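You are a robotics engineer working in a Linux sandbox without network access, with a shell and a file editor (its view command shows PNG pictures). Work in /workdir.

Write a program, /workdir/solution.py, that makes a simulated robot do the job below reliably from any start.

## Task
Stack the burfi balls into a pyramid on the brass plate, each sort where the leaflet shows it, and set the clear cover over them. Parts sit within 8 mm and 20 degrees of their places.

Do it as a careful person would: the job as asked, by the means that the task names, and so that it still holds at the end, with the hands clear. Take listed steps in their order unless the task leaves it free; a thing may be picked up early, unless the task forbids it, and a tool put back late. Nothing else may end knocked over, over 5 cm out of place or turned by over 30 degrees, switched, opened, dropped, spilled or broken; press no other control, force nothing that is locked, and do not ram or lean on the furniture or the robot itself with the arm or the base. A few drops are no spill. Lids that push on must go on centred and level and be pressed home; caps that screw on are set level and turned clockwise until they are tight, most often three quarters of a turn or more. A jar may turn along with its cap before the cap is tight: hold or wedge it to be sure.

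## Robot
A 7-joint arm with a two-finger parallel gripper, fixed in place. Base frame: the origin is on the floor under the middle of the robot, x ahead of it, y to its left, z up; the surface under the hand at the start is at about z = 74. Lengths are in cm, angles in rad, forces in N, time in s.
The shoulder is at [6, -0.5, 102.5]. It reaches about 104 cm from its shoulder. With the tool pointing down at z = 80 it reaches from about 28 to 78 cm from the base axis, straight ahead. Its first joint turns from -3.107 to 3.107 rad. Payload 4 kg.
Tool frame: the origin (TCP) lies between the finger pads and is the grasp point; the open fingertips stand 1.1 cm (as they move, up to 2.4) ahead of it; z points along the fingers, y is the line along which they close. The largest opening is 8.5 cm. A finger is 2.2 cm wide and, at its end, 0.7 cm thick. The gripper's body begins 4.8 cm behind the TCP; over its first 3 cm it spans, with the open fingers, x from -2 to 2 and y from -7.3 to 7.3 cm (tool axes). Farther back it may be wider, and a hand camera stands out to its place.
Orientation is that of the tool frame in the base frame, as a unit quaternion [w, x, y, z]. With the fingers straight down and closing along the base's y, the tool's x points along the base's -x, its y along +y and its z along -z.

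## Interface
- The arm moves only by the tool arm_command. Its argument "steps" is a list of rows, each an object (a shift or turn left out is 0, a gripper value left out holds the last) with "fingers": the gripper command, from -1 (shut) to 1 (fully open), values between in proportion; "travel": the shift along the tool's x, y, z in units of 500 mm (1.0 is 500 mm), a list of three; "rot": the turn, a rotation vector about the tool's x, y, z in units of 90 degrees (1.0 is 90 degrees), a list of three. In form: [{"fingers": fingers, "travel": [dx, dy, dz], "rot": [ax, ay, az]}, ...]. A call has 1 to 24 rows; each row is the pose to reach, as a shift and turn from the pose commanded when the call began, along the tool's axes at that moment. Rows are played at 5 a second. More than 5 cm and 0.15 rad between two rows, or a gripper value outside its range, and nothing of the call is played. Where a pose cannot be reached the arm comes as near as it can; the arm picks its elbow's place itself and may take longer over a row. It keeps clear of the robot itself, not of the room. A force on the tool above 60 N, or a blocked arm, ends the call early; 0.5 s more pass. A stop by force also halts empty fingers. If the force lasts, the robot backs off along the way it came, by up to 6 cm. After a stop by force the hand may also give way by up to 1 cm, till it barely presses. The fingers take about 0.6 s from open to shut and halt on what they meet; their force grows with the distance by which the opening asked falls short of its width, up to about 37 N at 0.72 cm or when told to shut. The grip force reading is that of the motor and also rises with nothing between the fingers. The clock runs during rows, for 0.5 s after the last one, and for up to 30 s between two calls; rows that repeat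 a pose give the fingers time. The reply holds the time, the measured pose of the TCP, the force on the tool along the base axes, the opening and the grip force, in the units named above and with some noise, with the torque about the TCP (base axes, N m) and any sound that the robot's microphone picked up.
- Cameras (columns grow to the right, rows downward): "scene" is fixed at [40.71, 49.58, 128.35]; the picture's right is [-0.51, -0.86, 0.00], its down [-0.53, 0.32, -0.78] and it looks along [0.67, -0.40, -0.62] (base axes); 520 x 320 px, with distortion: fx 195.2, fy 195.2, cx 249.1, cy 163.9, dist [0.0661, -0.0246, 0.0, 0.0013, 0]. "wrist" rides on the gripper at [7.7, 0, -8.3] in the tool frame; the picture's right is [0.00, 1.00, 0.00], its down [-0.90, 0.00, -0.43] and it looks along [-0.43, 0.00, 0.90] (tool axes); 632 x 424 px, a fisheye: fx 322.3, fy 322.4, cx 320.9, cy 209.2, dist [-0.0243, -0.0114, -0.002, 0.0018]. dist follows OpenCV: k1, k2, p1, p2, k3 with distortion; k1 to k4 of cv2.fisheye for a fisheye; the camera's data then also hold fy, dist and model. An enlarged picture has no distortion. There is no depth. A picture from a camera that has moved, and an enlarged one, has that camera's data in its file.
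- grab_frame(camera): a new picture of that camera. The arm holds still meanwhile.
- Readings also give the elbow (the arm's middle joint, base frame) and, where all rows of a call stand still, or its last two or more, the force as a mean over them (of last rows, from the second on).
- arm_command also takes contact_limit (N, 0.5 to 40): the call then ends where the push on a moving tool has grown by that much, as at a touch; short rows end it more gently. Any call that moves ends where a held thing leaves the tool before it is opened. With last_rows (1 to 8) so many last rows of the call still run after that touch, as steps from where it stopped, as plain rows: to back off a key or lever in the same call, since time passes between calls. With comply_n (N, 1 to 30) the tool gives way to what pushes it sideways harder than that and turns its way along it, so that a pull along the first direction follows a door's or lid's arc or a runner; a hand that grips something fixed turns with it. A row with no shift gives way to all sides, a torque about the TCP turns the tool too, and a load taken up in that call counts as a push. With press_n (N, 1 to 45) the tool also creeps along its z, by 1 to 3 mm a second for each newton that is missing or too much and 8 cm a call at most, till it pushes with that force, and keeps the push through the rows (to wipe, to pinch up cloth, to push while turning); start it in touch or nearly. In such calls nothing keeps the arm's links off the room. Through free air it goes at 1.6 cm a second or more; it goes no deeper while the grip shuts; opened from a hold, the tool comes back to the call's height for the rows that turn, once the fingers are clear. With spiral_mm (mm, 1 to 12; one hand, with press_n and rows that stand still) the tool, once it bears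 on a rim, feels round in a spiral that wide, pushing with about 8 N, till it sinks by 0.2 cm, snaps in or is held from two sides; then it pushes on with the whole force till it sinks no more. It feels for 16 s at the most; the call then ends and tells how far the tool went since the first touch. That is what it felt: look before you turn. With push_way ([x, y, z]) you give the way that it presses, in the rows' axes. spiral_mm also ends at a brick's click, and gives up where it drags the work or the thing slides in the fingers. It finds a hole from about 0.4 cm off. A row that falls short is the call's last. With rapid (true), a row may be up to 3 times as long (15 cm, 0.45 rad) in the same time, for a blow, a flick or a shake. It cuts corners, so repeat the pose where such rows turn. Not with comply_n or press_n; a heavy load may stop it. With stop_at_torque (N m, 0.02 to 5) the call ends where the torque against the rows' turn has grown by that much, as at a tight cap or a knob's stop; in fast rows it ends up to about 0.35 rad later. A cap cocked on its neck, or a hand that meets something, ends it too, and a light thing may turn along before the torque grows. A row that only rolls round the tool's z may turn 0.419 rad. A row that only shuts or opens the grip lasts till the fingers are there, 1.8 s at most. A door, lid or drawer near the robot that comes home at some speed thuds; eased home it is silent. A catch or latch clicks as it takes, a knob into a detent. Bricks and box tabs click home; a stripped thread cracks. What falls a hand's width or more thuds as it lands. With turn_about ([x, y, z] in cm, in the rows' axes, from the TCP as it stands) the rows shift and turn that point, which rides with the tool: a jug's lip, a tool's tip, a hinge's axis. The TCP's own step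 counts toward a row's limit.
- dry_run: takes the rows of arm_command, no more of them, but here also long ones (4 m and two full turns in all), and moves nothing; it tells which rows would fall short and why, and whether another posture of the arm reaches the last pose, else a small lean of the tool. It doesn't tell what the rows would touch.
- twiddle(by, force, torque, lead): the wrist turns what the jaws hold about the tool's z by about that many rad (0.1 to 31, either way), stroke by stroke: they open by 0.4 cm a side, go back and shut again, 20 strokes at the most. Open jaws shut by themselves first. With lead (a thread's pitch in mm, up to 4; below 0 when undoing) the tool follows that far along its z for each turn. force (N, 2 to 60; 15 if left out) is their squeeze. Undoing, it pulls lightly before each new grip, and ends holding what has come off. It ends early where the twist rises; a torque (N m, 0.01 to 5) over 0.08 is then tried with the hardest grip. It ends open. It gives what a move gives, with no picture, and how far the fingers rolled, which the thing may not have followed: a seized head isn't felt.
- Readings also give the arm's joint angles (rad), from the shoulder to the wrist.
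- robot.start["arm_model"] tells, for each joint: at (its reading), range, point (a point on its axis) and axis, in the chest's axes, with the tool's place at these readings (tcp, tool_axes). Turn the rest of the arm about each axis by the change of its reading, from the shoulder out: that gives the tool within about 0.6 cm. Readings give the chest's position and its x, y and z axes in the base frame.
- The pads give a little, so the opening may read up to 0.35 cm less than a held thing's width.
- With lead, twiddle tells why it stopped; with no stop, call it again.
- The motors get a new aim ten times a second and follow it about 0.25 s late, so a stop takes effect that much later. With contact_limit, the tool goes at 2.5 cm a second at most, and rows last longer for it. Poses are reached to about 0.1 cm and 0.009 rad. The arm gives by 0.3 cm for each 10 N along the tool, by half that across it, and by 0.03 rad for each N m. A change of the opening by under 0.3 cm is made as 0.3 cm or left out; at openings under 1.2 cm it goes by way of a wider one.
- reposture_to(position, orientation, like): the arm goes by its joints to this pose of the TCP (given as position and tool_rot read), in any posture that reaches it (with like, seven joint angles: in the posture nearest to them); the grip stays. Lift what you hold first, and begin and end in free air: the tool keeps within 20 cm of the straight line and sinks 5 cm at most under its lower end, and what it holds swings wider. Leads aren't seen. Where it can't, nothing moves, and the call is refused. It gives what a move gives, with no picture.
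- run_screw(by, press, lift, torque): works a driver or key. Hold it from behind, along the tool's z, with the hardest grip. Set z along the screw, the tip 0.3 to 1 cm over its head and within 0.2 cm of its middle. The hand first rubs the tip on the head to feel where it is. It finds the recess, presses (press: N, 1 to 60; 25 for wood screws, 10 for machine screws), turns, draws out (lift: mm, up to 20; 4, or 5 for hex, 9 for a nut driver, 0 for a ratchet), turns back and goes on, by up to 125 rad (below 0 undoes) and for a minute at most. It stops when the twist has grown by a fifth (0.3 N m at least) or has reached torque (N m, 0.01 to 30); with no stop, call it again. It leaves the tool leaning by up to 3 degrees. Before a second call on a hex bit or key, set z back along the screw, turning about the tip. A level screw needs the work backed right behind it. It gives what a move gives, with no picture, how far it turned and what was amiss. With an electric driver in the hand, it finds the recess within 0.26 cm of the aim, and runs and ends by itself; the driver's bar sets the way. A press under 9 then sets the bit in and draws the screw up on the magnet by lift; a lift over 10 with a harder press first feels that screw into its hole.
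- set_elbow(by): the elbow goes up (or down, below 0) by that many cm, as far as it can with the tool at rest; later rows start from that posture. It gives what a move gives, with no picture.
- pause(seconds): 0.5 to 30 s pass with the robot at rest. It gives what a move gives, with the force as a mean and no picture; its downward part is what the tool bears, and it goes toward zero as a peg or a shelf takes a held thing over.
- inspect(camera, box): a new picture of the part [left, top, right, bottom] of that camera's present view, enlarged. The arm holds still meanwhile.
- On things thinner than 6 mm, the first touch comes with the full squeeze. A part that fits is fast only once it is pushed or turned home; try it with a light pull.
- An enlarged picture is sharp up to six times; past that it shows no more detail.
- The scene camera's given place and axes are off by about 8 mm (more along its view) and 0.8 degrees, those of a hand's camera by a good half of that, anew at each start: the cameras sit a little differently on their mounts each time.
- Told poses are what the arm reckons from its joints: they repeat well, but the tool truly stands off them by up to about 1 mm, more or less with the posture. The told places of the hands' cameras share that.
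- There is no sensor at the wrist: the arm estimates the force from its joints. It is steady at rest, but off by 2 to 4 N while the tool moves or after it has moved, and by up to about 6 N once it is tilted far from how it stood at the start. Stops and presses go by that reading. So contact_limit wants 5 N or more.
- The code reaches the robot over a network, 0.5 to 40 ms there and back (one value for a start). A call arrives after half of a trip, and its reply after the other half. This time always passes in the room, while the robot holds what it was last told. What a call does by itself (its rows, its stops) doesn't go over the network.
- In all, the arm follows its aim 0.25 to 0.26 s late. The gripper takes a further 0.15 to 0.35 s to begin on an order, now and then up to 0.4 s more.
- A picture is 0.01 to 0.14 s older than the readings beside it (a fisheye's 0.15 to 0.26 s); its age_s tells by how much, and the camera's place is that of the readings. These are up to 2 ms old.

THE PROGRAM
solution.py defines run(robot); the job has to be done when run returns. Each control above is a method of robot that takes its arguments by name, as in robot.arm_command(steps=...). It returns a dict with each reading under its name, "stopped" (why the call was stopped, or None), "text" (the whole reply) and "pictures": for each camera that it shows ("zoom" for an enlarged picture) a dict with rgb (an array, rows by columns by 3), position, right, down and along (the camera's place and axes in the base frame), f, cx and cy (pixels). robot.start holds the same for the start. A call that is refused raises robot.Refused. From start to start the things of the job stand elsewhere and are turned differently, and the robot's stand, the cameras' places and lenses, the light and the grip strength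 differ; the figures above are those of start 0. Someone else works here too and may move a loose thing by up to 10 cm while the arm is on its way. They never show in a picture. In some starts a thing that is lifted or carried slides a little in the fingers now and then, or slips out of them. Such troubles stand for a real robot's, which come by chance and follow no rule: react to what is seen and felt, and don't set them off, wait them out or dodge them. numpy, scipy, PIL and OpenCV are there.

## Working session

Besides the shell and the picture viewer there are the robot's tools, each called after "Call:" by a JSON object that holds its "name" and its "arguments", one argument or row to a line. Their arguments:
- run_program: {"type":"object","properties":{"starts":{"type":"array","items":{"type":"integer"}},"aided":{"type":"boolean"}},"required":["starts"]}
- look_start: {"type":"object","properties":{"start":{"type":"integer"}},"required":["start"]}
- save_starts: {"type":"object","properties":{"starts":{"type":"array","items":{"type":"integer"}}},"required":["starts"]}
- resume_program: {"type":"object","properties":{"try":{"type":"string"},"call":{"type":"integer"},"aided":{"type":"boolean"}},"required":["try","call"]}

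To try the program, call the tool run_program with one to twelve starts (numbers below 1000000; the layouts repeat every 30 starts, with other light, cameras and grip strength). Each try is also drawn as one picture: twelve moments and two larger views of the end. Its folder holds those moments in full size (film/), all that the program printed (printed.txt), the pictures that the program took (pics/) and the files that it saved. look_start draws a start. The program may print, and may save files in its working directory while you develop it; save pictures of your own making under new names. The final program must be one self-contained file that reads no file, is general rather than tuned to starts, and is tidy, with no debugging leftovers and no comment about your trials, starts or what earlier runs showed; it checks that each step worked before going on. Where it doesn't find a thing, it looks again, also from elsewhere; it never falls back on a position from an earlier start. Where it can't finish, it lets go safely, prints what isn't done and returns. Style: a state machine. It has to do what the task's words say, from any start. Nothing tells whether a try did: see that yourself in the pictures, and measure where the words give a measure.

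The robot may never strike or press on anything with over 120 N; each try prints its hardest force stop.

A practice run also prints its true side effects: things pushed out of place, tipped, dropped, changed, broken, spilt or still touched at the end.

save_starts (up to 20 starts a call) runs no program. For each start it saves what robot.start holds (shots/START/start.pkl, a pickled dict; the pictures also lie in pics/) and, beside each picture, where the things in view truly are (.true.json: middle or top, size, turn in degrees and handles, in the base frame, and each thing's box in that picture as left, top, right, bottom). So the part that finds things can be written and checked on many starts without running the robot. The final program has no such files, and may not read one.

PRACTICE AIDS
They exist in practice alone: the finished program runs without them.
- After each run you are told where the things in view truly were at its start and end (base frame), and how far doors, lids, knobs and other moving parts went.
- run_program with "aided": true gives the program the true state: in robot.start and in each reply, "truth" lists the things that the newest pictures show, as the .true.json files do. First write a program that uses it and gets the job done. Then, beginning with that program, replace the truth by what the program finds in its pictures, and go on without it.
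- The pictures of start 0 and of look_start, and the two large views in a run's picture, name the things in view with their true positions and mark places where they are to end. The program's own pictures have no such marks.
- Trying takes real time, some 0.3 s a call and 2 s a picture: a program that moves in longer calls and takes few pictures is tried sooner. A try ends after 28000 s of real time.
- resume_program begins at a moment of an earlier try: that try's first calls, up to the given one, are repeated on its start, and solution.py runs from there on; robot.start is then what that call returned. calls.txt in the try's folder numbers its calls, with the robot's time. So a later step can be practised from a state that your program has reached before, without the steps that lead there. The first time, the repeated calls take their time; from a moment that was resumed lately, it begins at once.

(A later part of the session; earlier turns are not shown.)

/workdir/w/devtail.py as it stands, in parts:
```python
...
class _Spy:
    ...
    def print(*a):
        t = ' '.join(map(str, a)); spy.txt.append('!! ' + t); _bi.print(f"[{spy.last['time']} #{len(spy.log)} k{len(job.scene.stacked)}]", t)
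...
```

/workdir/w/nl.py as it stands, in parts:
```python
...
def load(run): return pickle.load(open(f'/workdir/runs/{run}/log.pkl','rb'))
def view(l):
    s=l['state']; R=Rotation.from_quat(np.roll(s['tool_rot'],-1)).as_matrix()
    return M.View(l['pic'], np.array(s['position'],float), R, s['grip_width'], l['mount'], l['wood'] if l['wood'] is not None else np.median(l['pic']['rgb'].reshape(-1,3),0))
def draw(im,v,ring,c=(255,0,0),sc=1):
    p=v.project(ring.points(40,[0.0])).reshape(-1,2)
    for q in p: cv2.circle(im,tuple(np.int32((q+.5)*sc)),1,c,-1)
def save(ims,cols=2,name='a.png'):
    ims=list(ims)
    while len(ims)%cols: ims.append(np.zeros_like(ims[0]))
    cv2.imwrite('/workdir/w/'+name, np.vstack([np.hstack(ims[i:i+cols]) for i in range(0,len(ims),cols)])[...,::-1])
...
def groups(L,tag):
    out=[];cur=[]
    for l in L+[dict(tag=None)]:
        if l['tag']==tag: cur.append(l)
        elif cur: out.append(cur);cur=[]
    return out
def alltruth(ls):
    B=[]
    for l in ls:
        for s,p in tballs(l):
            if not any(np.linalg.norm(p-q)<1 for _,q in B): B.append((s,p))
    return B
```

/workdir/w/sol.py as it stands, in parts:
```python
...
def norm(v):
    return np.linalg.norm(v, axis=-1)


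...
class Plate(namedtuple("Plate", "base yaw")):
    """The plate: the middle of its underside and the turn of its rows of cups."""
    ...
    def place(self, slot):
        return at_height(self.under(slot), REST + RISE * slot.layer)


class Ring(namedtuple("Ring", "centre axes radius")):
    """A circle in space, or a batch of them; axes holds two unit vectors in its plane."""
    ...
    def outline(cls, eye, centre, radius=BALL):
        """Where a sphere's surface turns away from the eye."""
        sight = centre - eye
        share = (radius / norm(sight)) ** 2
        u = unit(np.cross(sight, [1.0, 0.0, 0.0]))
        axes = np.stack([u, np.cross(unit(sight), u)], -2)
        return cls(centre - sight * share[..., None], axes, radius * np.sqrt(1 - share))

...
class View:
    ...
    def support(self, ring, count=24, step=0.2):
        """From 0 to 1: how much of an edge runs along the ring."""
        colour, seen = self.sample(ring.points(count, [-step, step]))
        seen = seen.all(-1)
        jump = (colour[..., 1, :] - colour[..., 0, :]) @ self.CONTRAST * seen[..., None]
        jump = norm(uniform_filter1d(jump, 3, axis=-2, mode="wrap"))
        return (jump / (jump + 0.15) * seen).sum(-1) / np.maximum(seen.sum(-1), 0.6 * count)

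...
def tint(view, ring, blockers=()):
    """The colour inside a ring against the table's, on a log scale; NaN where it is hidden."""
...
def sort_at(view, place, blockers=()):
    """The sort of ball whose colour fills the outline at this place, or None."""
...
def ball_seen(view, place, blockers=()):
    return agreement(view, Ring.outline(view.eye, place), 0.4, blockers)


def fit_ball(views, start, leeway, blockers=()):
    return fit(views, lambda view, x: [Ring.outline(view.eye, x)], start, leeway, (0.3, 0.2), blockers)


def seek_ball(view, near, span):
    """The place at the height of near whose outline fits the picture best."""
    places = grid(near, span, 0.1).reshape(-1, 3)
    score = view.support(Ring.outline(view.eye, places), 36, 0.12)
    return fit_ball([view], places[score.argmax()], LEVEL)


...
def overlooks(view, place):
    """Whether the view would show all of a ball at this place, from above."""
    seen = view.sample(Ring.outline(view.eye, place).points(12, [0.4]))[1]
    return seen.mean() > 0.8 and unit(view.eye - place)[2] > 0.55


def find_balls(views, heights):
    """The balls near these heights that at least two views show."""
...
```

Call:
{"name": "run_program", "arguments": {
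  "starts": [45,49,60,61,62,63,64,65,66,67],
  "aided": true
}}

```text
start 45: the program ran to its end; ended at 688 s after 429 calls; force stops 0; side effects: none; picture: runs/012_start45/film.png
truly, at the start (base frame, cm): brass plate middle [61.6, 7.8, 74.8], turned 171.0 degrees; peanut burfi ball middle [40.3, 38.8, 76.0], turned 94.0 degrees; peanut burfi ball middle [45.8, 39.0, 76.0], turned 46.0 degrees; peanut burfi ball middle [51.8, 38.7, 76.0], turned -74.0 degrees; peanut burfi ball middle [40.0, 32.7, 76.0], turned -7.0 degrees; peanut burfi ball middle [46.2, 32.9, 76.0], turned -129.0 degrees; sesame burfi ball middle [54.4, -9.9, 76.0], turned -84.0 degrees; sesame burfi ball middle [56.8, -15.0, 76.0], turned 91.0 degrees; sesame burfi ball middle [63.4, -14.9, 76.0], turned 26.0 degrees; sesame burfi ball middle [66.2, -9.9, 76.0], turned -37.0 degrees; peanut burfi ball middle [51.8, 32.5, 76.0], turned 86.0 degrees; peanut burfi ball middle [39.5, 26.9, 76.0], turned 108.0 degrees; peanut burfi ball middle [46.0, 27.0, 76.0], turned -69.0 degrees; peanut burfi ball middle [52.0, 26.5, 76.0], turned -10.0 degrees; coconut burfi ball middle [60.3, -9.8, 76.0], turned -163.0 degrees; clear cover middle [65.6, -33.0, 80.1], turned 179.0 degrees
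truly, at the end (base frame, cm): brass plate middle [61.6, 7.8, 74.8], turned 171.0 degrees; peanut burfi ball middle [60.1, 9.9, 78.0], turned 38.0 degrees; peanut burfi ball middle [63.1, 5.7, 77.9], turned -10.0 degrees; peanut burfi ball middle [63.7, 9.3, 77.9], turned -85.0 degrees; peanut burfi ball middle [59.5, 6.3, 77.9], turned -17.0 degrees; peanut burfi ball middle [61.0, 4.2, 76.0], turned 163.0 degrees; sesame burfi ball middle [64.6, 3.6, 76.0], turned -110.0 degrees; sesame burfi ball middle [57.4, 4.8, 76.0], turned 4.0 degrees; sesame burfi ball middle [58.6, 11.9, 76.0], turned 112.0 degrees; sesame burfi ball middle [65.7, 10.7, 76.0], turned -156.0 degrees; peanut burfi ball middle [58.0, 8.4, 76.0], turned 50.0 degrees; peanut burfi ball middle [62.2, 11.4, 76.0], turned 35.0 degrees; peanut burfi ball middle [61.6, 7.8, 76.0], turned -63.0 degrees; coconut burfi ball middle [61.6, 7.7, 79.9], turned -127.0 degrees; clear cover middle [61.6, 7.8, 80.5], turned -144.0 degrees; steel tray middle [60.1, -12.3, 74.6], turned -91.0 degrees
[290.8 #72 k7] carry: FAULT at [60.97, -3.4, 82.62]
[404.9 #103 k8] carry: FAULT at [57.14, -10.15, 82.72]
[688.1 #168 k14] Done: the pyramid stands under its cover.

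start 49: the program ran to its end; ended at 915 s after 579 calls; force stops 0; side effects: none; picture: runs/012_start49/film.png
truly, at the start (base frame, cm): brass plate middle [67.2, 8.7, 74.8], turned -99.0 degrees; peanut burfi ball middle [57.2, 38.3, 76.0], turned 93.0 degrees; peanut burfi ball middle [62.8, 38.4, 76.0], turned 45.0 degrees; peanut burfi ball middle [68.8, 38.0, 76.0], turned -75.0 degrees; peanut burfi ball middle [56.8, 32.2, 76.0], turned -8.0 degrees; peanut burfi ball middle [63.0, 32.3, 76.0], turned -130.0 degrees; sesame burfi ball middle [66.6, -9.9, 76.0], turned -83.0 degrees; sesame burfi ball middle [69.1, -15.0, 76.0], turned 91.0 degrees; sesame burfi ball middle [75.8, -14.8, 76.0], turned 27.0 degrees; sesame burfi ball middle [78.5, -9.8, 76.0], turned -36.0 degrees; peanut burfi ball middle [68.7, 31.7, 76.0], turned 85.0 degrees; peanut burfi ball middle [56.2, 26.4, 76.0], turned 107.0 degrees; peanut burfi ball middle [62.7, 26.4, 76.0], turned -70.0 degrees; peanut burfi ball middle [68.7, 25.8, 76.0], turned -11.0 degrees; coconut burfi ball middle [72.6, -9.7, 76.0], turned -162.0 degrees; clear cover middle [65.6, -36.5, 80.1], turned -24.0 degrees
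truly, at the end (base frame, cm): brass plate middle [67.2, 8.8, 74.8], turned -99.0 degrees; peanut burfi ball middle [68.7, 6.7, 77.9], turned 41.0 degrees; peanut burfi ball middle [65.7, 10.8, 78.0], turned 30.0 degrees; peanut burfi ball middle [65.1, 7.2, 78.0], turned -100.0 degrees; peanut burfi ball middle [69.2, 10.3, 77.9], turned -19.0 degrees; peanut burfi ball middle [66.6, 5.2, 76.0], turned 156.0 degrees; sesame burfi ball middle [71.3, 11.8, 76.0], turned 157.0 degrees; sesame burfi ball middle [64.2, 12.9, 76.0], turned 53.0 degrees; sesame burfi ball middle [63.1, 5.7, 76.0], turned -91.0 degrees; sesame burfi ball middle [70.2, 4.6, 76.0], turned -67.0 degrees; peanut burfi ball middle [67.7, 12.3, 76.0], turned 15.0 degrees; peanut burfi ball middle [63.6, 9.3, 76.0], turned 66.0 degrees; coconut burfi ball middle [67.2, 8.7, 79.9], turned -145.0 degrees; clear cover middle [67.2, 8.7, 80.5], turned 16.0 degrees; steel tray middle [62.8, 32.2, 74.6], turned -93.0 degrees; steel tray middle [72.4, -12.2, 74.6], turned -90.0 degrees
[298.8 #72 k7] carry: FAULT at [67.11, -5.09, 82.56]
[498.3 #121 k11] carry: FAULT at [67.98, 11.48, 84.43]
[600.0 #149 k12] choose: no peanut ball in sight
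[673.1 #173 k12] aim: the peanut ball isn't where it was
[751.5 #197 k12] aim: the peanut ball isn't where it was
[914.8 #238 k14] Done: the pyramid stands under its cover.

start 60: the program ran to its end; ended at 678 s after 411 calls; force stops 0; side effects: none; picture: runs/012_start60/film.png
truly, at the start (base frame, cm): brass plate middle [57.1, 5.5, 74.8], turned -90.0 degrees; peanut burfi ball middle [56.6, 35.8, 76.0], turned 102.0 degrees; peanut burfi ball middle [62.1, 36.7, 76.0], turned 54.0 degrees; peanut burfi ball middle [68.1, 37.2, 76.0], turned -66.0 degrees; peanut burfi ball middle [57.2, 29.7, 76.0], turned 1.0 degrees; peanut burfi ball middle [63.3, 30.7, 76.0], turned -121.0 degrees; sesame burfi ball middle [53.8, -12.1, 76.0], turned -92.0 degrees; sesame burfi ball middle [55.6, -17.5, 76.0], turned 83.0 degrees; sesame burfi ball middle [62.1, -18.3, 76.0], turned 19.0 degrees; sesame burfi ball middle [65.6, -13.8, 76.0], turned -45.0 degrees; peanut burfi ball middle [69.0, 31.0, 76.0], turned 94.0 degrees; peanut burfi ball middle [57.5, 23.9, 76.0], turned 116.0 degrees; peanut burfi ball middle [63.9, 24.8, 76.0], turned -61.0 degrees; peanut burfi ball middle [69.9, 25.2, 76.0], turned -2.0 degrees; coconut burfi ball middle [59.7, -12.9, 76.0], turned -171.0 degrees; clear cover middle [52.4, -41.9, 80.1], turned -159.0 degrees
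truly, at the end (base frame, cm): brass plate middle [57.1, 5.5, 74.8], turned -90.0 degrees; peanut burfi ball middle [55.3, 3.7, 77.9], turned 14.0 degrees; peanut burfi ball middle [58.9, 3.7, 77.9], turned -21.0 degrees; peanut burfi ball middle [55.3, 7.2, 77.9], turned -121.0 degrees; peanut burfi ball middle [57.2, 9.1, 76.0], turned -57.0 degrees; peanut burfi ball middle [57.1, 1.9, 76.0], turned 174.0 degrees; sesame burfi ball middle [60.7, 9.1, 76.0], turned -166.0 degrees; sesame burfi ball middle [53.5, 9.1, 76.0], turned 70.0 degrees; sesame burfi ball middle [53.5, 1.9, 76.0], turned -90.0 degrees; sesame burfi ball middle [60.7, 1.8, 76.0], turned -61.0 degrees; peanut burfi ball middle [58.9, 7.3, 77.9], turned 5.0 degrees; peanut burfi ball middle [57.1, 5.5, 76.0], turned 60.0 degrees; peanut burfi ball middle [53.5, 5.5, 76.0], turned -34.0 degrees; coconut burfi ball middle [57.1, 5.5, 79.9], turned 129.0 degrees; clear cover middle [57.1, 5.4, 80.5], turned -111.0 degrees; steel tray middle [59.2, -15.3, 74.6], turned -98.0 degrees
[250.7 #60 k5] carry: FAULT at [61.06, 9.17, 82.71]
[479.9 #115 k11] carry: FAULT at [60.36, 15.44, 84.58]
[677.6 #162 k14] Done: the pyramid stands under its cover.

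start 61: the program ran to its end; ended at 693 s after 427 calls; force stops 0; side effects: none; picture: runs/012_start61/film.png
truly, at the start (base frame, cm): brass plate middle [59.8, -1.5, 74.8], turned -95.0 degrees; peanut burfi ball middle [55.0, 32.7, 76.0], turned 64.0 degrees; peanut burfi ball middle [59.9, 30.1, 76.0], turned 17.0 degrees; peanut burfi ball middle [65.0, 26.9, 76.0], turned -104.0 degrees; peanut burfi ball middle [51.7, 27.5, 76.0], turned -37.0 degrees; peanut burfi ball middle [57.2, 24.6, 76.0], turned -158.0 degrees; sesame burfi ball middle [55.5, -19.9, 76.0], turned -96.0 degrees; sesame burfi ball middle [56.8, -25.4, 76.0], turned 79.0 degrees; sesame burfi ball middle [63.3, -26.7, 76.0], turned 14.0 degrees; sesame burfi ball middle [67.1, -22.5, 76.0], turned -49.0 degrees; peanut burfi ball middle [61.9, 21.4, 76.0], turned 56.0 degrees; peanut burfi ball middle [48.4, 22.7, 76.0], turned 79.0 degrees; peanut burfi ball middle [54.1, 19.6, 76.0], turned -98.0 degrees; peanut burfi ball middle [59.1, 16.3, 76.0], turned -39.0 degrees; coconut burfi ball middle [61.4, -21.1, 76.0], turned -175.0 degrees; clear cover middle [54.7, -49.7, 80.1], turned -143.0 degrees
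truly, at the end (base frame, cm): brass plate middle [59.8, -1.5, 74.8], turned -95.0 degrees; peanut burfi ball middle [58.1, 0.4, 78.0], turned 12.0 degrees; peanut burfi ball middle [61.4, -3.5, 77.9], turned -34.0 degrees; peanut burfi ball middle [61.7, 0.2, 78.0], turned 161.0 degrees; peanut burfi ball middle [57.9, -3.2, 77.9], turned -134.0 degrees; peanut burfi ball middle [60.1, 2.1, 76.0], turned -39.0 degrees; sesame burfi ball middle [63.7, 1.8, 76.0], turned 161.0 degrees; sesame burfi ball middle [56.5, 2.4, 76.0], turned 71.0 degrees; sesame burfi ball middle [55.9, -4.8, 76.0], turned -29.0 degrees; sesame burfi ball middle [63.1, -5.4, 76.0], turned -65.0 degrees; peanut burfi ball middle [56.2, -1.2, 76.0], turned 20.0 degrees; peanut burfi ball middle [59.5, -5.1, 76.0], turned 7.0 degrees; coconut burfi ball middle [59.8, -1.5, 79.9], turned 130.0 degrees; clear cover middle [59.8, -1.5, 80.5], turned -99.0 degrees; steel tray middle [60.6, -23.5, 74.6], turned -103.0 degrees; steel tray middle [56.9, 24.7, 74.6], turned -121.0 degrees
[186.0 #48 k3] carry: FAULT at [59.96, 2.93, 82.81]
[413.1 #103 k8] carry: FAULT at [55.78, -5.04, 82.53]
[692.9 #168 k14] Done: the pyramid stands under its cover.

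start 62: the program ran to its end; ended at 682 s after 412 calls; force stops 0; side effects: none; picture: runs/012_start62/film.png
truly, at the start (base frame, cm): brass plate middle [57.9, -7.6, 74.8], turned -88.0 degrees; peanut burfi ball middle [57.7, 26.3, 76.0], turned 92.0 degrees; peanut burfi ball middle [63.3, 26.2, 76.0], turned 45.0 degrees; peanut burfi ball middle [69.3, 25.8, 76.0], turned -76.0 degrees; peanut burfi ball middle [57.3, 20.2, 76.0], turned -9.0 degrees; peanut burfi ball middle [63.5, 20.1, 76.0], turned -130.0 degrees; sesame burfi ball middle [56.8, -23.8, 76.0], turned -86.0 degrees; sesame burfi ball middle [59.0, -29.0, 76.0], turned 88.0 degrees; sesame burfi ball middle [65.6, -29.2, 76.0], turned 24.0 degrees; sesame burfi ball middle [68.6, -24.3, 76.0], turned -39.0 degrees; peanut burfi ball middle [69.1, 19.6, 76.0], turned 84.0 degrees; peanut burfi ball middle [56.6, 14.4, 76.0], turned 107.0 degrees; peanut burfi ball middle [63.1, 14.2, 76.0], turned -70.0 degrees; peanut burfi ball middle [69.0, 13.7, 76.0], turned -11.0 degrees; coconut burfi ball middle [62.7, -24.0, 76.0], turned -165.0 degrees; clear cover middle [60.4, -50.1, 80.1], turned 87.0 degrees
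truly, at the end (base frame, cm): brass plate middle [57.9, -7.6, 74.8], turned -88.0 degrees; peanut burfi ball middle [56.1, -9.5, 77.9], turned 3.0 degrees; peanut burfi ball middle [59.7, -9.4, 77.9], turned 1.0 degrees; peanut burfi ball middle [56.0, -5.9, 77.9], turned -117.0 degrees; peanut burfi ball middle [57.7, -4.0, 76.0], turned -75.0 degrees; peanut burfi ball middle [58.0, -11.2, 76.0], turned 155.0 degrees; sesame burfi ball middle [61.3, -3.9, 76.0], turned -178.0 degrees; sesame burfi ball middle [54.1, -4.1, 76.0], turned 92.0 degrees; sesame burfi ball middle [54.4, -11.4, 76.0], turned -65.0 degrees; sesame burfi ball middle [61.6, -11.1, 76.0], turned -49.0 degrees; peanut burfi ball middle [59.6, -5.8, 77.9], turned -37.0 degrees; peanut burfi ball middle [61.5, -7.5, 76.0], turned -97.0 degrees; peanut burfi ball middle [54.3, -7.7, 76.0], turned -33.0 degrees; coconut burfi ball middle [57.8, -7.7, 79.9], turned 145.0 degrees; clear cover middle [57.9, -7.7, 80.5], turned 121.0 degrees; steel tray middle [62.4, -26.5, 74.6], turned -93.0 degrees
[169.9 #43 k2] carry: FAULT at [54.38, -7.85, 82.43]
[424.4 #104 k9] carry: FAULT at [64.71, 7.81, 83.08]
[682.1 #163 k14] Done: the pyramid stands under its cover.

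start 63: the program ran to its end; ended at 680 s after 427 calls; force stops 0; side effects: none; picture: runs/012_start63/film.png
truly, at the start (base frame, cm): brass plate middle [71.2, 13.4, 74.8], turned -173.0 degrees; peanut burfi ball middle [60.9, 43.8, 76.0], turned 93.0 degrees; peanut burfi ball middle [66.4, 43.9, 76.0], turned 46.0 degrees; peanut burfi ball middle [72.4, 43.6, 76.0], turned -74.0 degrees; peanut burfi ball middle [60.6, 37.7, 76.0], turned -8.0 degrees; peanut burfi ball middle [66.8, 37.8, 76.0], turned -129.0 degrees; sesame burfi ball middle [57.1, -4.4, 76.0], turned -93.0 degrees; sesame burfi ball middle [58.7, -9.8, 76.0], turned 82.0 degrees; sesame burfi ball middle [65.2, -10.8, 76.0], turned 17.0 degrees; sesame burfi ball middle [68.8, -6.3, 76.0], turned -46.0 degrees; peanut burfi ball middle [72.4, 37.4, 76.0], turned 85.0 degrees; peanut burfi ball middle [60.0, 31.9, 76.0], turned 108.0 degrees; peanut burfi ball middle [66.5, 31.9, 76.0], turned -69.0 degrees; peanut burfi ball middle [72.5, 31.5, 76.0], turned -10.0 degrees; coconut burfi ball middle [63.0, -5.3, 76.0], turned -172.0 degrees; clear cover middle [64.9, -31.0, 80.1], turned -33.0 degrees
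truly, at the end (base frame, cm): brass plate middle [71.2, 13.4, 74.8], turned -173.0 degrees; peanut burfi ball middle [69.3, 15.0, 78.0], turned 57.0 degrees; peanut burfi ball middle [73.2, 11.8, 78.0], turned -15.0 degrees; peanut burfi ball middle [69.6, 11.4, 77.9], turned -141.0 degrees; peanut burfi ball middle [72.8, 15.5, 78.0], turned 4.0 degrees; peanut burfi ball middle [71.7, 9.9, 76.0], turned 152.0 degrees; sesame burfi ball middle [75.3, 10.3, 76.0], turned -115.0 degrees; sesame burfi ball middle [68.1, 9.4, 76.0], turned -24.0 degrees; sesame burfi ball middle [67.2, 16.6, 76.0], turned 4.0 degrees; sesame burfi ball middle [74.4, 17.4, 76.0], turned -150.0 degrees; peanut burfi ball middle [70.8, 17.0, 76.0], turned 16.0 degrees; peanut burfi ball middle [67.7, 13.0, 76.0], turned 88.0 degrees; peanut burfi ball middle [71.2, 13.4, 76.0], turned -67.0 degrees; coconut burfi ball middle [71.3, 13.4, 79.8], turned 123.0 degrees; clear cover middle [71.3, 13.4, 80.5], turned 6.0 degrees; steel tray middle [62.4, -7.7, 74.6], turned -100.0 degrees
[209.1 #54 k4] carry: FAULT at [67.61, 32.6, 82.63]
[433.8 #109 k9] carry: FAULT at [68.55, 23.12, 82.88]
[680.3 #168 k14] Done: the pyramid stands under its cover.

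start 64: the program ran to its end; ended at 698 s after 429 calls; force stops 0; side effects: none; picture: runs/012_start64/film.png
truly, at the start (base frame, cm): brass plate middle [59.1, -1.5, 74.8], turned -100.0 degrees; peanut burfi ball middle [53.8, 31.0, 76.0], turned 91.0 degrees; peanut burfi ball middle [59.4, 30.9, 76.0], turned 44.0 degrees; peanut burfi ball middle [65.3, 30.4, 76.0], turned -77.0 degrees; peanut burfi ball middle [53.3, 24.9, 76.0], turned -10.0 degrees; peanut burfi ball middle [59.5, 24.8, 76.0], turned -131.0 degrees; sesame burfi ball middle [50.2, -19.5, 76.0], turned -100.0 degrees; sesame burfi ball middle [51.1, -25.1, 76.0], turned 75.0 degrees; sesame burfi ball middle [57.5, -26.8, 76.0], turned 11.0 degrees; sesame burfi ball middle [61.6, -22.8, 76.0], turned -53.0 degrees; peanut burfi ball middle [65.1, 24.2, 76.0], turned 83.0 degrees; peanut burfi ball middle [52.5, 19.2, 76.0], turned 106.0 degrees; peanut burfi ball middle [59.0, 18.9, 76.0], turned -71.0 degrees; peanut burfi ball middle [65.0, 18.3, 76.0], turned -12.0 degrees; coconut burfi ball middle [55.9, -21.0, 76.0], turned -179.0 degrees; clear cover middle [59.7, -46.7, 80.1], turned -174.0 degrees
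truly, at the end (base frame, cm): brass plate middle [59.1, -1.5, 74.8], turned -100.0 degrees; peanut burfi ball middle [57.7, 0.5, 78.0], turned -75.0 degrees; peanut burfi ball middle [56.9, -3.0, 77.9], turned -48.0 degrees; peanut burfi ball middle [60.5, -3.7, 77.9], turned -130.0 degrees; peanut burfi ball middle [61.2, -0.1, 78.0], turned -113.0 degrees; peanut burfi ball middle [58.5, -5.1, 76.0], turned 158.0 degrees; sesame burfi ball middle [63.3, 1.4, 76.0], turned 154.0 degrees; sesame burfi ball middle [56.2, 2.6, 76.0], turned 62.0 degrees; sesame burfi ball middle [54.9, -4.5, 76.0], turned -92.0 degrees; sesame burfi ball middle [62.0, -5.7, 76.0], turned -72.0 degrees; peanut burfi ball middle [59.7, 2.0, 76.0], turned -26.0 degrees; peanut burfi ball middle [55.5, -0.9, 76.0], turned 64.0 degrees; coconut burfi ball middle [59.1, -1.6, 79.9], turned 121.0 degrees; clear cover middle [59.1, -1.6, 80.5], turned -134.0 degrees; steel tray middle [55.1, -23.4, 74.6], turned -106.0 degrees; leaflet middle [85.3, -1.5, 87.3], turned -91.0 degrees
[191.5 #48 k3] carry: FAULT at [62.71, 14.04, 82.71]
[528.8 #127 k12] carry: FAULT at [56.02, 10.48, 84.41]
[698.1 #168 k14] Done: the pyramid stands under its cover.

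start 65: the program ran to its end; ended at 697 s after 427 calls; force stops 0; side effects: none; picture: runs/012_start65/film.png
truly, at the start (base frame, cm): brass plate middle [48.4, 4.0, 74.8], turned 94.0 degrees; peanut burfi ball middle [54.0, 33.6, 76.0], turned 104.0 degrees; peanut burfi ball middle [59.4, 34.7, 76.0], turned 56.0 degrees; peanut burfi ball middle [65.4, 35.5, 76.0], turned -64.0 degrees; peanut burfi ball middle [54.8, 27.5, 76.0], turned 3.0 degrees; peanut burfi ball middle [60.8, 28.7, 76.0], turned -119.0 degrees; sesame burfi ball middle [46.3, -16.0, 76.0], turned -71.0 degrees; sesame burfi ball middle [49.8, -20.4, 76.0], turned 104.0 degrees; sesame burfi ball middle [56.2, -18.8, 76.0], turned 40.0 degrees; sesame burfi ball middle [57.8, -13.3, 76.0], turned -24.0 degrees; peanut burfi ball middle [66.5, 29.3, 76.0], turned 96.0 degrees; peanut burfi ball middle [55.2, 21.7, 76.0], turned 118.0 degrees; peanut burfi ball middle [61.6, 22.9, 76.0], turned -59.0 degrees; peanut burfi ball middle [67.6, 23.5, 76.0], turned 0.0 degrees; coconut burfi ball middle [52.0, -14.6, 76.0], turned -150.0 degrees; clear cover middle [56.6, -42.6, 80.1], turned -143.0 degrees
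truly, at the end (base frame, cm): brass plate middle [48.4, 4.0, 74.8], turned 94.0 degrees; peanut burfi ball middle [50.1, 5.9, 77.9], turned 20.0 degrees; peanut burfi ball middle [50.3, 2.3, 78.0], turned -1.0 degrees; peanut burfi ball middle [46.5, 5.7, 78.0], turned -105.0 degrees; peanut burfi ball middle [52.0, 4.3, 76.0], turned -21.0 degrees; peanut burfi ball middle [48.7, 0.5, 76.0], turned -179.0 degrees; sesame burfi ball middle [52.3, 0.7, 76.0], turned -75.0 degrees; sesame burfi ball middle [45.1, 0.2, 76.0], turned 11.0 degrees; sesame burfi ball middle [44.6, 7.4, 76.0], turned 34.0 degrees; sesame burfi ball middle [51.7, 7.9, 76.0], turned -125.0 degrees; peanut burfi ball middle [46.7, 2.1, 78.0], turned 17.0 degrees; peanut burfi ball middle [48.4, 4.1, 76.0], turned 64.0 degrees; peanut burfi ball middle [44.8, 3.8, 76.0], turned 142.0 degrees; peanut burfi ball middle [48.2, 7.6, 76.0], turned -59.0 degrees; coconut burfi ball middle [48.4, 4.1, 80.0], turned 158.0 degrees; clear cover middle [48.2, 4.1, 80.5], turned -97.0 degrees
[138.5 #36 k1] carry: FAULT at [56.39, 12.74, 82.66]
[498.8 #121 k11] carry: FAULT at [54.59, 15.2, 84.55]
[696.9 #168 k14] Done: the pyramid stands under its cover.

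start 66: the program ran to its end; ended at 1124 s after 700 calls; force stops 0; side effects: none; picture: runs/012_start66/film.png
truly, at the start (base frame, cm): brass plate middle [60.0, -1.9, 74.8], turned 171.0 degrees; peanut burfi ball middle [56.8, 29.1, 76.0], turned 97.0 degrees; peanut burfi ball middle [62.3, 29.6, 76.0], turned 49.0 degrees; peanut burfi ball middle [68.3, 29.7, 76.0], turned -71.0 degrees; peanut burfi ball middle [56.8, 23.0, 76.0], turned -4.0 degrees; peanut burfi ball middle [63.0, 23.5, 76.0], turned -125.0 degrees; sesame burfi ball middle [58.6, -20.2, 76.0], turned -84.0 degrees; sesame burfi ball middle [61.1, -25.3, 76.0], turned 91.0 degrees; sesame burfi ball middle [67.7, -25.2, 76.0], turned 27.0 degrees; sesame burfi ball middle [70.5, -20.2, 76.0], turned -37.0 degrees; peanut burfi ball middle [68.7, 23.4, 76.0], turned 89.0 degrees; peanut burfi ball middle [56.6, 17.2, 76.0], turned 111.0 degrees; peanut burfi ball middle [63.1, 17.6, 76.0], turned -65.0 degrees; peanut burfi ball middle [69.1, 17.5, 76.0], turned -7.0 degrees; coconut burfi ball middle [64.6, -20.1, 76.0], turned -163.0 degrees; clear cover middle [73.2, -44.2, 80.1], turned 120.0 degrees
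truly, at the end (base frame, cm): brass plate middle [60.0, -1.9, 74.8], turned 171.0 degrees; peanut burfi ball middle [62.1, -0.4, 77.9], turned 1.0 degrees; peanut burfi ball middle [57.9, -3.3, 77.9], turned -52.0 degrees; peanut burfi ball middle [61.5, -4.0, 78.0], turned -131.0 degrees; peanut burfi ball middle [56.4, -1.3, 76.0], turned -39.0 degrees; peanut burfi ball middle [60.6, 1.7, 76.0], turned 160.0 degrees; sesame burfi ball middle [64.1, 1.1, 76.0], turned 168.0 degrees; sesame burfi ball middle [57.0, 2.3, 76.0], turned 90.0 degrees; sesame burfi ball middle [55.8, -4.9, 76.0], turned -79.0 degrees; sesame burfi ball middle [63.0, -6.0, 76.0], turned -59.0 degrees; peanut burfi ball middle [59.4, -5.4, 76.0], turned 17.0 degrees; peanut burfi ball middle [60.0, -1.9, 76.0], turned 47.0 degrees; peanut burfi ball middle [61.9, 5.1, 75.9], turned -164.0 degrees; peanut burfi ball middle [63.5, -2.5, 76.0], turned -44.0 degrees; coconut burfi ball middle [64.6, -20.1, 76.0], turned -163.0 degrees; clear cover middle [73.2, -44.2, 80.1], turned 120.0 degrees
[141.4 #36 k1] carry: FAULT at [63.56, -1.72, 82.63]
[396.8 #97 k7] carry: FAULT at [56.91, 2.53, 82.64]
[586.0 #143 k12] choose: no peanut ball in sight
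[654.2 #165 k12] choose: no peanut ball in sight
[726.0 #187 k12] choose: no peanut ball in sight
[802.2 #209 k12] choose: no peanut ball in sight
[883.7 #233 k12] aim: the peanut ball isn't where it was
[956.0 #255 k12] choose: no peanut ball in sight
[1041.2 #279 k12] aim: the peanut ball isn't where it was
[1120.2 #303 k12] aim: the peanut ball isn't where it was
[1123.6 #303 k12] Not done: balls still to be stacked: peanut, coconut
[1123.6 #303 k12] Not done: the cover isn't set.

start 67: the program ran to its end; ended at 672 s after 411 calls; force stops 0; side effects: none; picture: runs/012_start67/film.png
truly, at the start (base frame, cm): brass plate middle [66.3, 13.5, 74.8], turned -77.0 degrees; peanut burfi ball middle [52.8, 46.0, 76.0], turned 90.0 degrees; peanut burfi ball middle [58.4, 45.8, 76.0], turned 43.0 degrees; peanut burfi ball middle [64.4, 45.2, 76.0], turned -78.0 degrees; peanut burfi ball middle [52.2, 39.9, 76.0], turned -11.0 degrees; peanut burfi ball middle [58.4, 39.7, 76.0], turned -132.0 degrees; sesame burfi ball middle [59.1, -4.4, 76.0], turned -83.0 degrees; sesame burfi ball middle [61.6, -9.5, 76.0], turned 92.0 degrees; sesame burfi ball middle [68.2, -9.2, 76.0], turned 28.0 degrees; sesame burfi ball middle [71.0, -4.2, 76.0], turned -36.0 degrees; peanut burfi ball middle [64.0, 38.9, 76.0], turned 82.0 degrees; peanut burfi ball middle [51.3, 34.2, 76.0], turned 105.0 degrees; peanut burfi ball middle [57.8, 33.8, 76.0], turned -72.0 degrees; peanut burfi ball middle [63.7, 33.0, 76.0], turned -13.0 degrees; coconut burfi ball middle [65.0, -4.2, 76.0], turned -162.0 degrees; clear cover middle [65.8, -28.7, 80.1], turned 51.0 degrees
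truly, at the end (base frame, cm): brass plate middle [66.3, 13.5, 74.8], turned -77.0 degrees; peanut burfi ball middle [64.2, 14.9, 77.9], turned 57.0 degrees; peanut burfi ball middle [68.5, 12.1, 77.9], turned 14.0 degrees; peanut burfi ball middle [64.9, 11.4, 78.0], turned 179.0 degrees; peanut burfi ball middle [67.7, 15.7, 77.9], turned -96.0 degrees; peanut burfi ball middle [67.1, 10.0, 76.0], turned 175.0 degrees; sesame burfi ball middle [70.6, 10.8, 76.0], turned -96.0 degrees; sesame burfi ball middle [63.6, 9.2, 76.0], turned -11.0 degrees; sesame burfi ball middle [62.0, 16.3, 76.0], turned -1.0 degrees; sesame burfi ball middle [69.1, 17.8, 76.0], turned -138.0 degrees; peanut burfi ball middle [62.8, 12.8, 76.0], turned 62.0 degrees; peanut burfi ball middle [65.5, 17.1, 76.0], turned 53.0 degrees; peanut burfi ball middle [69.8, 14.3, 76.0], turned -88.0 degrees; peanut burfi ball middle [66.3, 13.5, 76.0], turned -61.0 degrees; coconut burfi ball middle [66.3, 13.5, 79.9], turned 145.0 degrees; clear cover middle [66.2, 13.5, 80.5], turned 89.0 degrees
[302.0 #72 k7] carry: FAULT at [61.53, 16.58, 82.73]
[390.4 #97 k8] carry: FAULT at [62.26, -6.67, 82.62]
[672.2 #162 k14] Done: the pyramid stands under its cover.
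```

```bash
cd /workdir/w; cat > d15.py <<'EOF'
from nl import *
import glob
ims=[]
for run in sorted(glob.glob('../runs/012_*/log.pkl')):
    L=load(run.split('/')[-2])
    for gi,g in enumerate(groups(L,'review')):
        plate=M.Plate(*g[-1]['plate']); T=alltruth(g); vs=[view(l) for l in g]
        st=[(s,p) for s,p in T if M.norm((p-plate.base)[:2])<9.8 and not any(M.norm(p-plate.place(x))<.8 and x.sort==s for x in M.SLOTS)]
        for s,p in st:
            F=M.find_balls(vs,[M.REST,M.REST+M.RISE]); hit=[b for b in F if M.norm(b.place-p)<1]
            bl=[q for _,q in T if q[2]>p[2]+1]
            print(run.split('/')[-2],gi,s,p,'r %.1f'%M.norm((p-plate.base)[:2]),'found',[b.place-p for b in hit])
            if not hit or '49' in run:
              for v,l in zip(vs,g):
                q=M.seek_ball(v,p,.3)
                print('     over',M.overlooks(v,p),'sup %.2f seen %.2f %.2f'%(v.support(M.Ring.outline(v.eye,p),16,.3),M.ball_seen(v,q),M.ball_seen(v,q,bl)),M.sort_at(v,q),np.array(M.tint(v,M.Ring.outline(v.eye,q))),q-p)
                if gi in (2,3) :
                    im=l['pic']['rgb'].copy(); draw(im,v,M.Ring.outline(v.eye,p),(0,255,0)); ims.append(im[:320,130:510])
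    if '49' in run or '66' in run:
        for g in groups(L,'aim'):
            plate=M.Plate(*g[-1]['plate'])
            if M.norm((g[0]['ball'][1]-plate.base)[:2])<9.8 and g[0]['ball'][0]=='peanut':
                vs=[view(l) for l in g]; guess=g[0]['ball'][1]; p=M.fit_ball(vs,M.seek_ball(vs[1],guess,.8),M.FREE); t=min([q for _,q in alltruth(g)],key=lambda q:M.norm(q-guess))
                print('  aim',guess-t,p-t,[round(M.ball_seen(v,p),2) for v in vs],np.array(M.tint(vs[1],M.Ring.outline(vs[1].eye,p))))
save(ims,5)
EOF
python d15.py | sed 's/np.float64//g'
```

```text
012_start49 2 peanut [66.3 15.9 75.9] r 7.1 found []
     over True sup 0.63 seen 0.61 0.61 peanut [-0.13  0.09  0.15  0.05 -0.45] [-0.04  0.08  0.  ]
     over True sup 0.61 seen 0.51 0.51 peanut [-0.22  0.1   0.16  0.05 -0.33] [-0.    0.07  0.  ]
     over True sup 0.57 seen 0.57 0.57 peanut [-0.21  0.12  0.15  0.05 -0.39] [-0.05  0.11  0.  ]
012_start49 3 peanut [66.3 15.9 75.9] r 7.2 found [array([-0.05,  0.04,  0.18])]
     over True sup 0.65 seen 0.57 0.57 peanut [-0.19  0.11  0.14  0.05 -0.55] [-0.01  0.16  0.  ]
     over True sup 0.61 seen 0.49 0.49 peanut [-0.18  0.1   0.16  0.05 -0.27] [-0.04  0.02  0.  ]
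     over True sup 0.56 seen 0.66 0.66 peanut [-0.22  0.12  0.16  0.06 -0.43] [-0.05  0.08  0.  ]
012_start49 4 peanut [66.3 15.9 75.9] r 7.1 found [array([-0.02,  0.06,  0.12])]
     over True sup 0.62 seen 0.61 0.61 peanut [-0.15  0.1   0.14  0.05 -0.47] [-0.02  0.07  0.  ]
     over True sup 0.62 seen 0.54 0.54 peanut [-0.14  0.11  0.13  0.05 -0.22] [0.01 0.07 0.  ]
     over True sup 0.56 seen 0.61 0.61 peanut [-0.21  0.12  0.15  0.05 -0.43] [-0.03  0.08  0.  ]
012_start49 5 peanut [66.3 15.9 75.9] r 7.1 found [array([-0.04,  0.06,  0.13])]
     over True sup 0.63 seen 0.61 0.61 peanut [-0.21  0.1   0.15  0.05 -0.55] [-0.02  0.12  0.  ]
     over True sup 0.60 seen 0.54 0.54 peanut [-0.25  0.11  0.15  0.05 -0.36] [-0.03  0.05  0.  ]
     over True sup 0.57 seen 0.63 0.63 peanut [-0.21  0.11  0.16  0.05 -0.44] [-0.03  0.1   0.  ]
  aim [-0.05  0.04  0.18] [-0.09  0.    0.08] [(0.43), (0.64)] [-0.15  0.08  0.12  0.06 -0.32]
  aim [-0.02  0.06  0.12] [-0.09  0.11  0.35] [(0.61), (0.43)] [-0.26  0.12  0.14  0.06 -0.35]
  aim [-0.04  0.06  0.13] [-0.12 -0.26 -0.43] [(0.64), (0.55)] [-0.17  0.09  0.12  0.06 -0.31]
012_start61 2 sesame [57.2 -8.4 76. ] r 7.4 found [array([0.04, 0.02, 0.05])]
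012_start66 1 peanut [62.   4.8 75.9] r 7.0 found []
     over True sup 0.65 seen 0.57 0.57 peanut [-0.32  0.1   0.21  0.05 -0.51] [0.08 0.06 0.  ]
     over True sup 0.61 seen 0.46 0.46 peanut [-0.14  0.1   0.19  0.05 -0.19] [0.07 0.06 0.  ]
     over True sup 0.58 seen 0.48 0.48 peanut [-0.11  0.12  0.18  0.05 -0.26] [0.06 0.09 0.  ]
012_start66 2 peanut [61.9  5.1 75.9] r 7.3 found []
     over True sup 0.66 seen 0.66 0.66 peanut [-0.41  0.12  0.19  0.05 -0.74] [-0.    0.01  0.  ]
     over True sup 0.56 seen 0.51 0.51 peanut [-0.23  0.12  0.18  0.05 -0.33] [ 0.01 -0.03  0.  ]
     over True sup 0.51 seen 0.58 0.58 peanut [-0.21  0.12  0.18  0.05 -0.39] [ 0.1   0.09 -0.  ]
012_start66 3 peanut [61.9  5.1 75.9] r 7.2 found []
     over True sup 0.67 seen 0.70 0.70 peanut [-0.33  0.12  0.18  0.05 -0.65] [ 0.01 -0.02  0.  ]
     over True sup 0.55 seen 0.46 0.46 peanut [-0.27  0.12  0.19  0.05 -0.39] [ 0.03 -0.01  0.  ]
     over True sup 0.50 seen 0.66 0.66 peanut [-0.33  0.13  0.18  0.05 -0.5 ] [ 0.12  0.07 -0.  ]
012_start66 4 peanut [61.9  5.1 75.9] r 7.3 found []
     over True sup 0.66 seen 0.67 0.67 peanut [-0.39  0.11  0.18  0.05 -0.71] [ 0.   -0.01  0.  ]
     over True sup 0.56 seen 0.46 0.46 peanut [-0.3   0.12  0.2   0.05 -0.4 ] [ 0.06 -0.03  0.  ]
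     over True sup 0.54 seen 0.69 0.69 peanut [-0.17  0.12  0.17  0.05 -0.38] [ 0.1   0.09 -0.  ]
012_start66 5 peanut [61.9  5.1 75.9] r 7.3 found []
     over True sup 0.66 seen 0.70 0.70 peanut [-0.35  0.11  0.19  0.05 -0.66] [0.01 0.01 0.  ]
     over True sup 0.55 seen 0.48 0.48 peanut [-0.3   0.12  0.2   0.05 -0.41] [ 0.03 -0.05  0.  ]
     over True sup 0.52 seen 0.58 0.58 peanut [-0.3   0.12  0.18  0.05 -0.51] [ 0.11  0.07 -0.  ]
012_start66 6 peanut [61.9  5.1 75.9] r 7.3 found [array([0.06, 0.05, 0.01])]
012_start66 7 peanut [61.9  5.1 75.9] r 7.3 found []
     over True sup 0.68 seen 0.69 0.69 peanut [-0.35  0.11  0.18  0.05 -0.7 ] [ 0.02 -0.02  0.  ]
     over True sup 0.57 seen 0.46 0.46 peanut [-0.24  0.11  0.2   0.05 -0.34] [ 0.07 -0.    0.  ]
     over True sup 0.53 seen 0.78 0.78 peanut [-0.2   0.14  0.16  0.05 -0.36] [ 0.12  0.12 -0.  ]
012_start66 8 peanut [61.9  5.1 75.9] r 7.3 found [array([ 0.01, -0.02,  0.22])]
012_start66 9 peanut [61.9  5.1 75.9] r 7.3 found [array([ 0.09,  0.03, -0.02])]
  aim [0.06 0.05 0.01] [0.04 0.16 0.27] [(0.31), (0.54)] [-0.38  0.12  0.21  0.05 -0.5 ]
  aim [ 0.01 -0.02  0.22] [0.04 0.12 0.22] [(0.39), (0.54)] [-0.34  0.12  0.2   0.05 -0.42]
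  aim [ 0.09  0.03 -0.02] [-0.02  0.16  0.27] [(0.3), (0.52)] [-0.45  0.13  0.21  0.05 -0.56]
```

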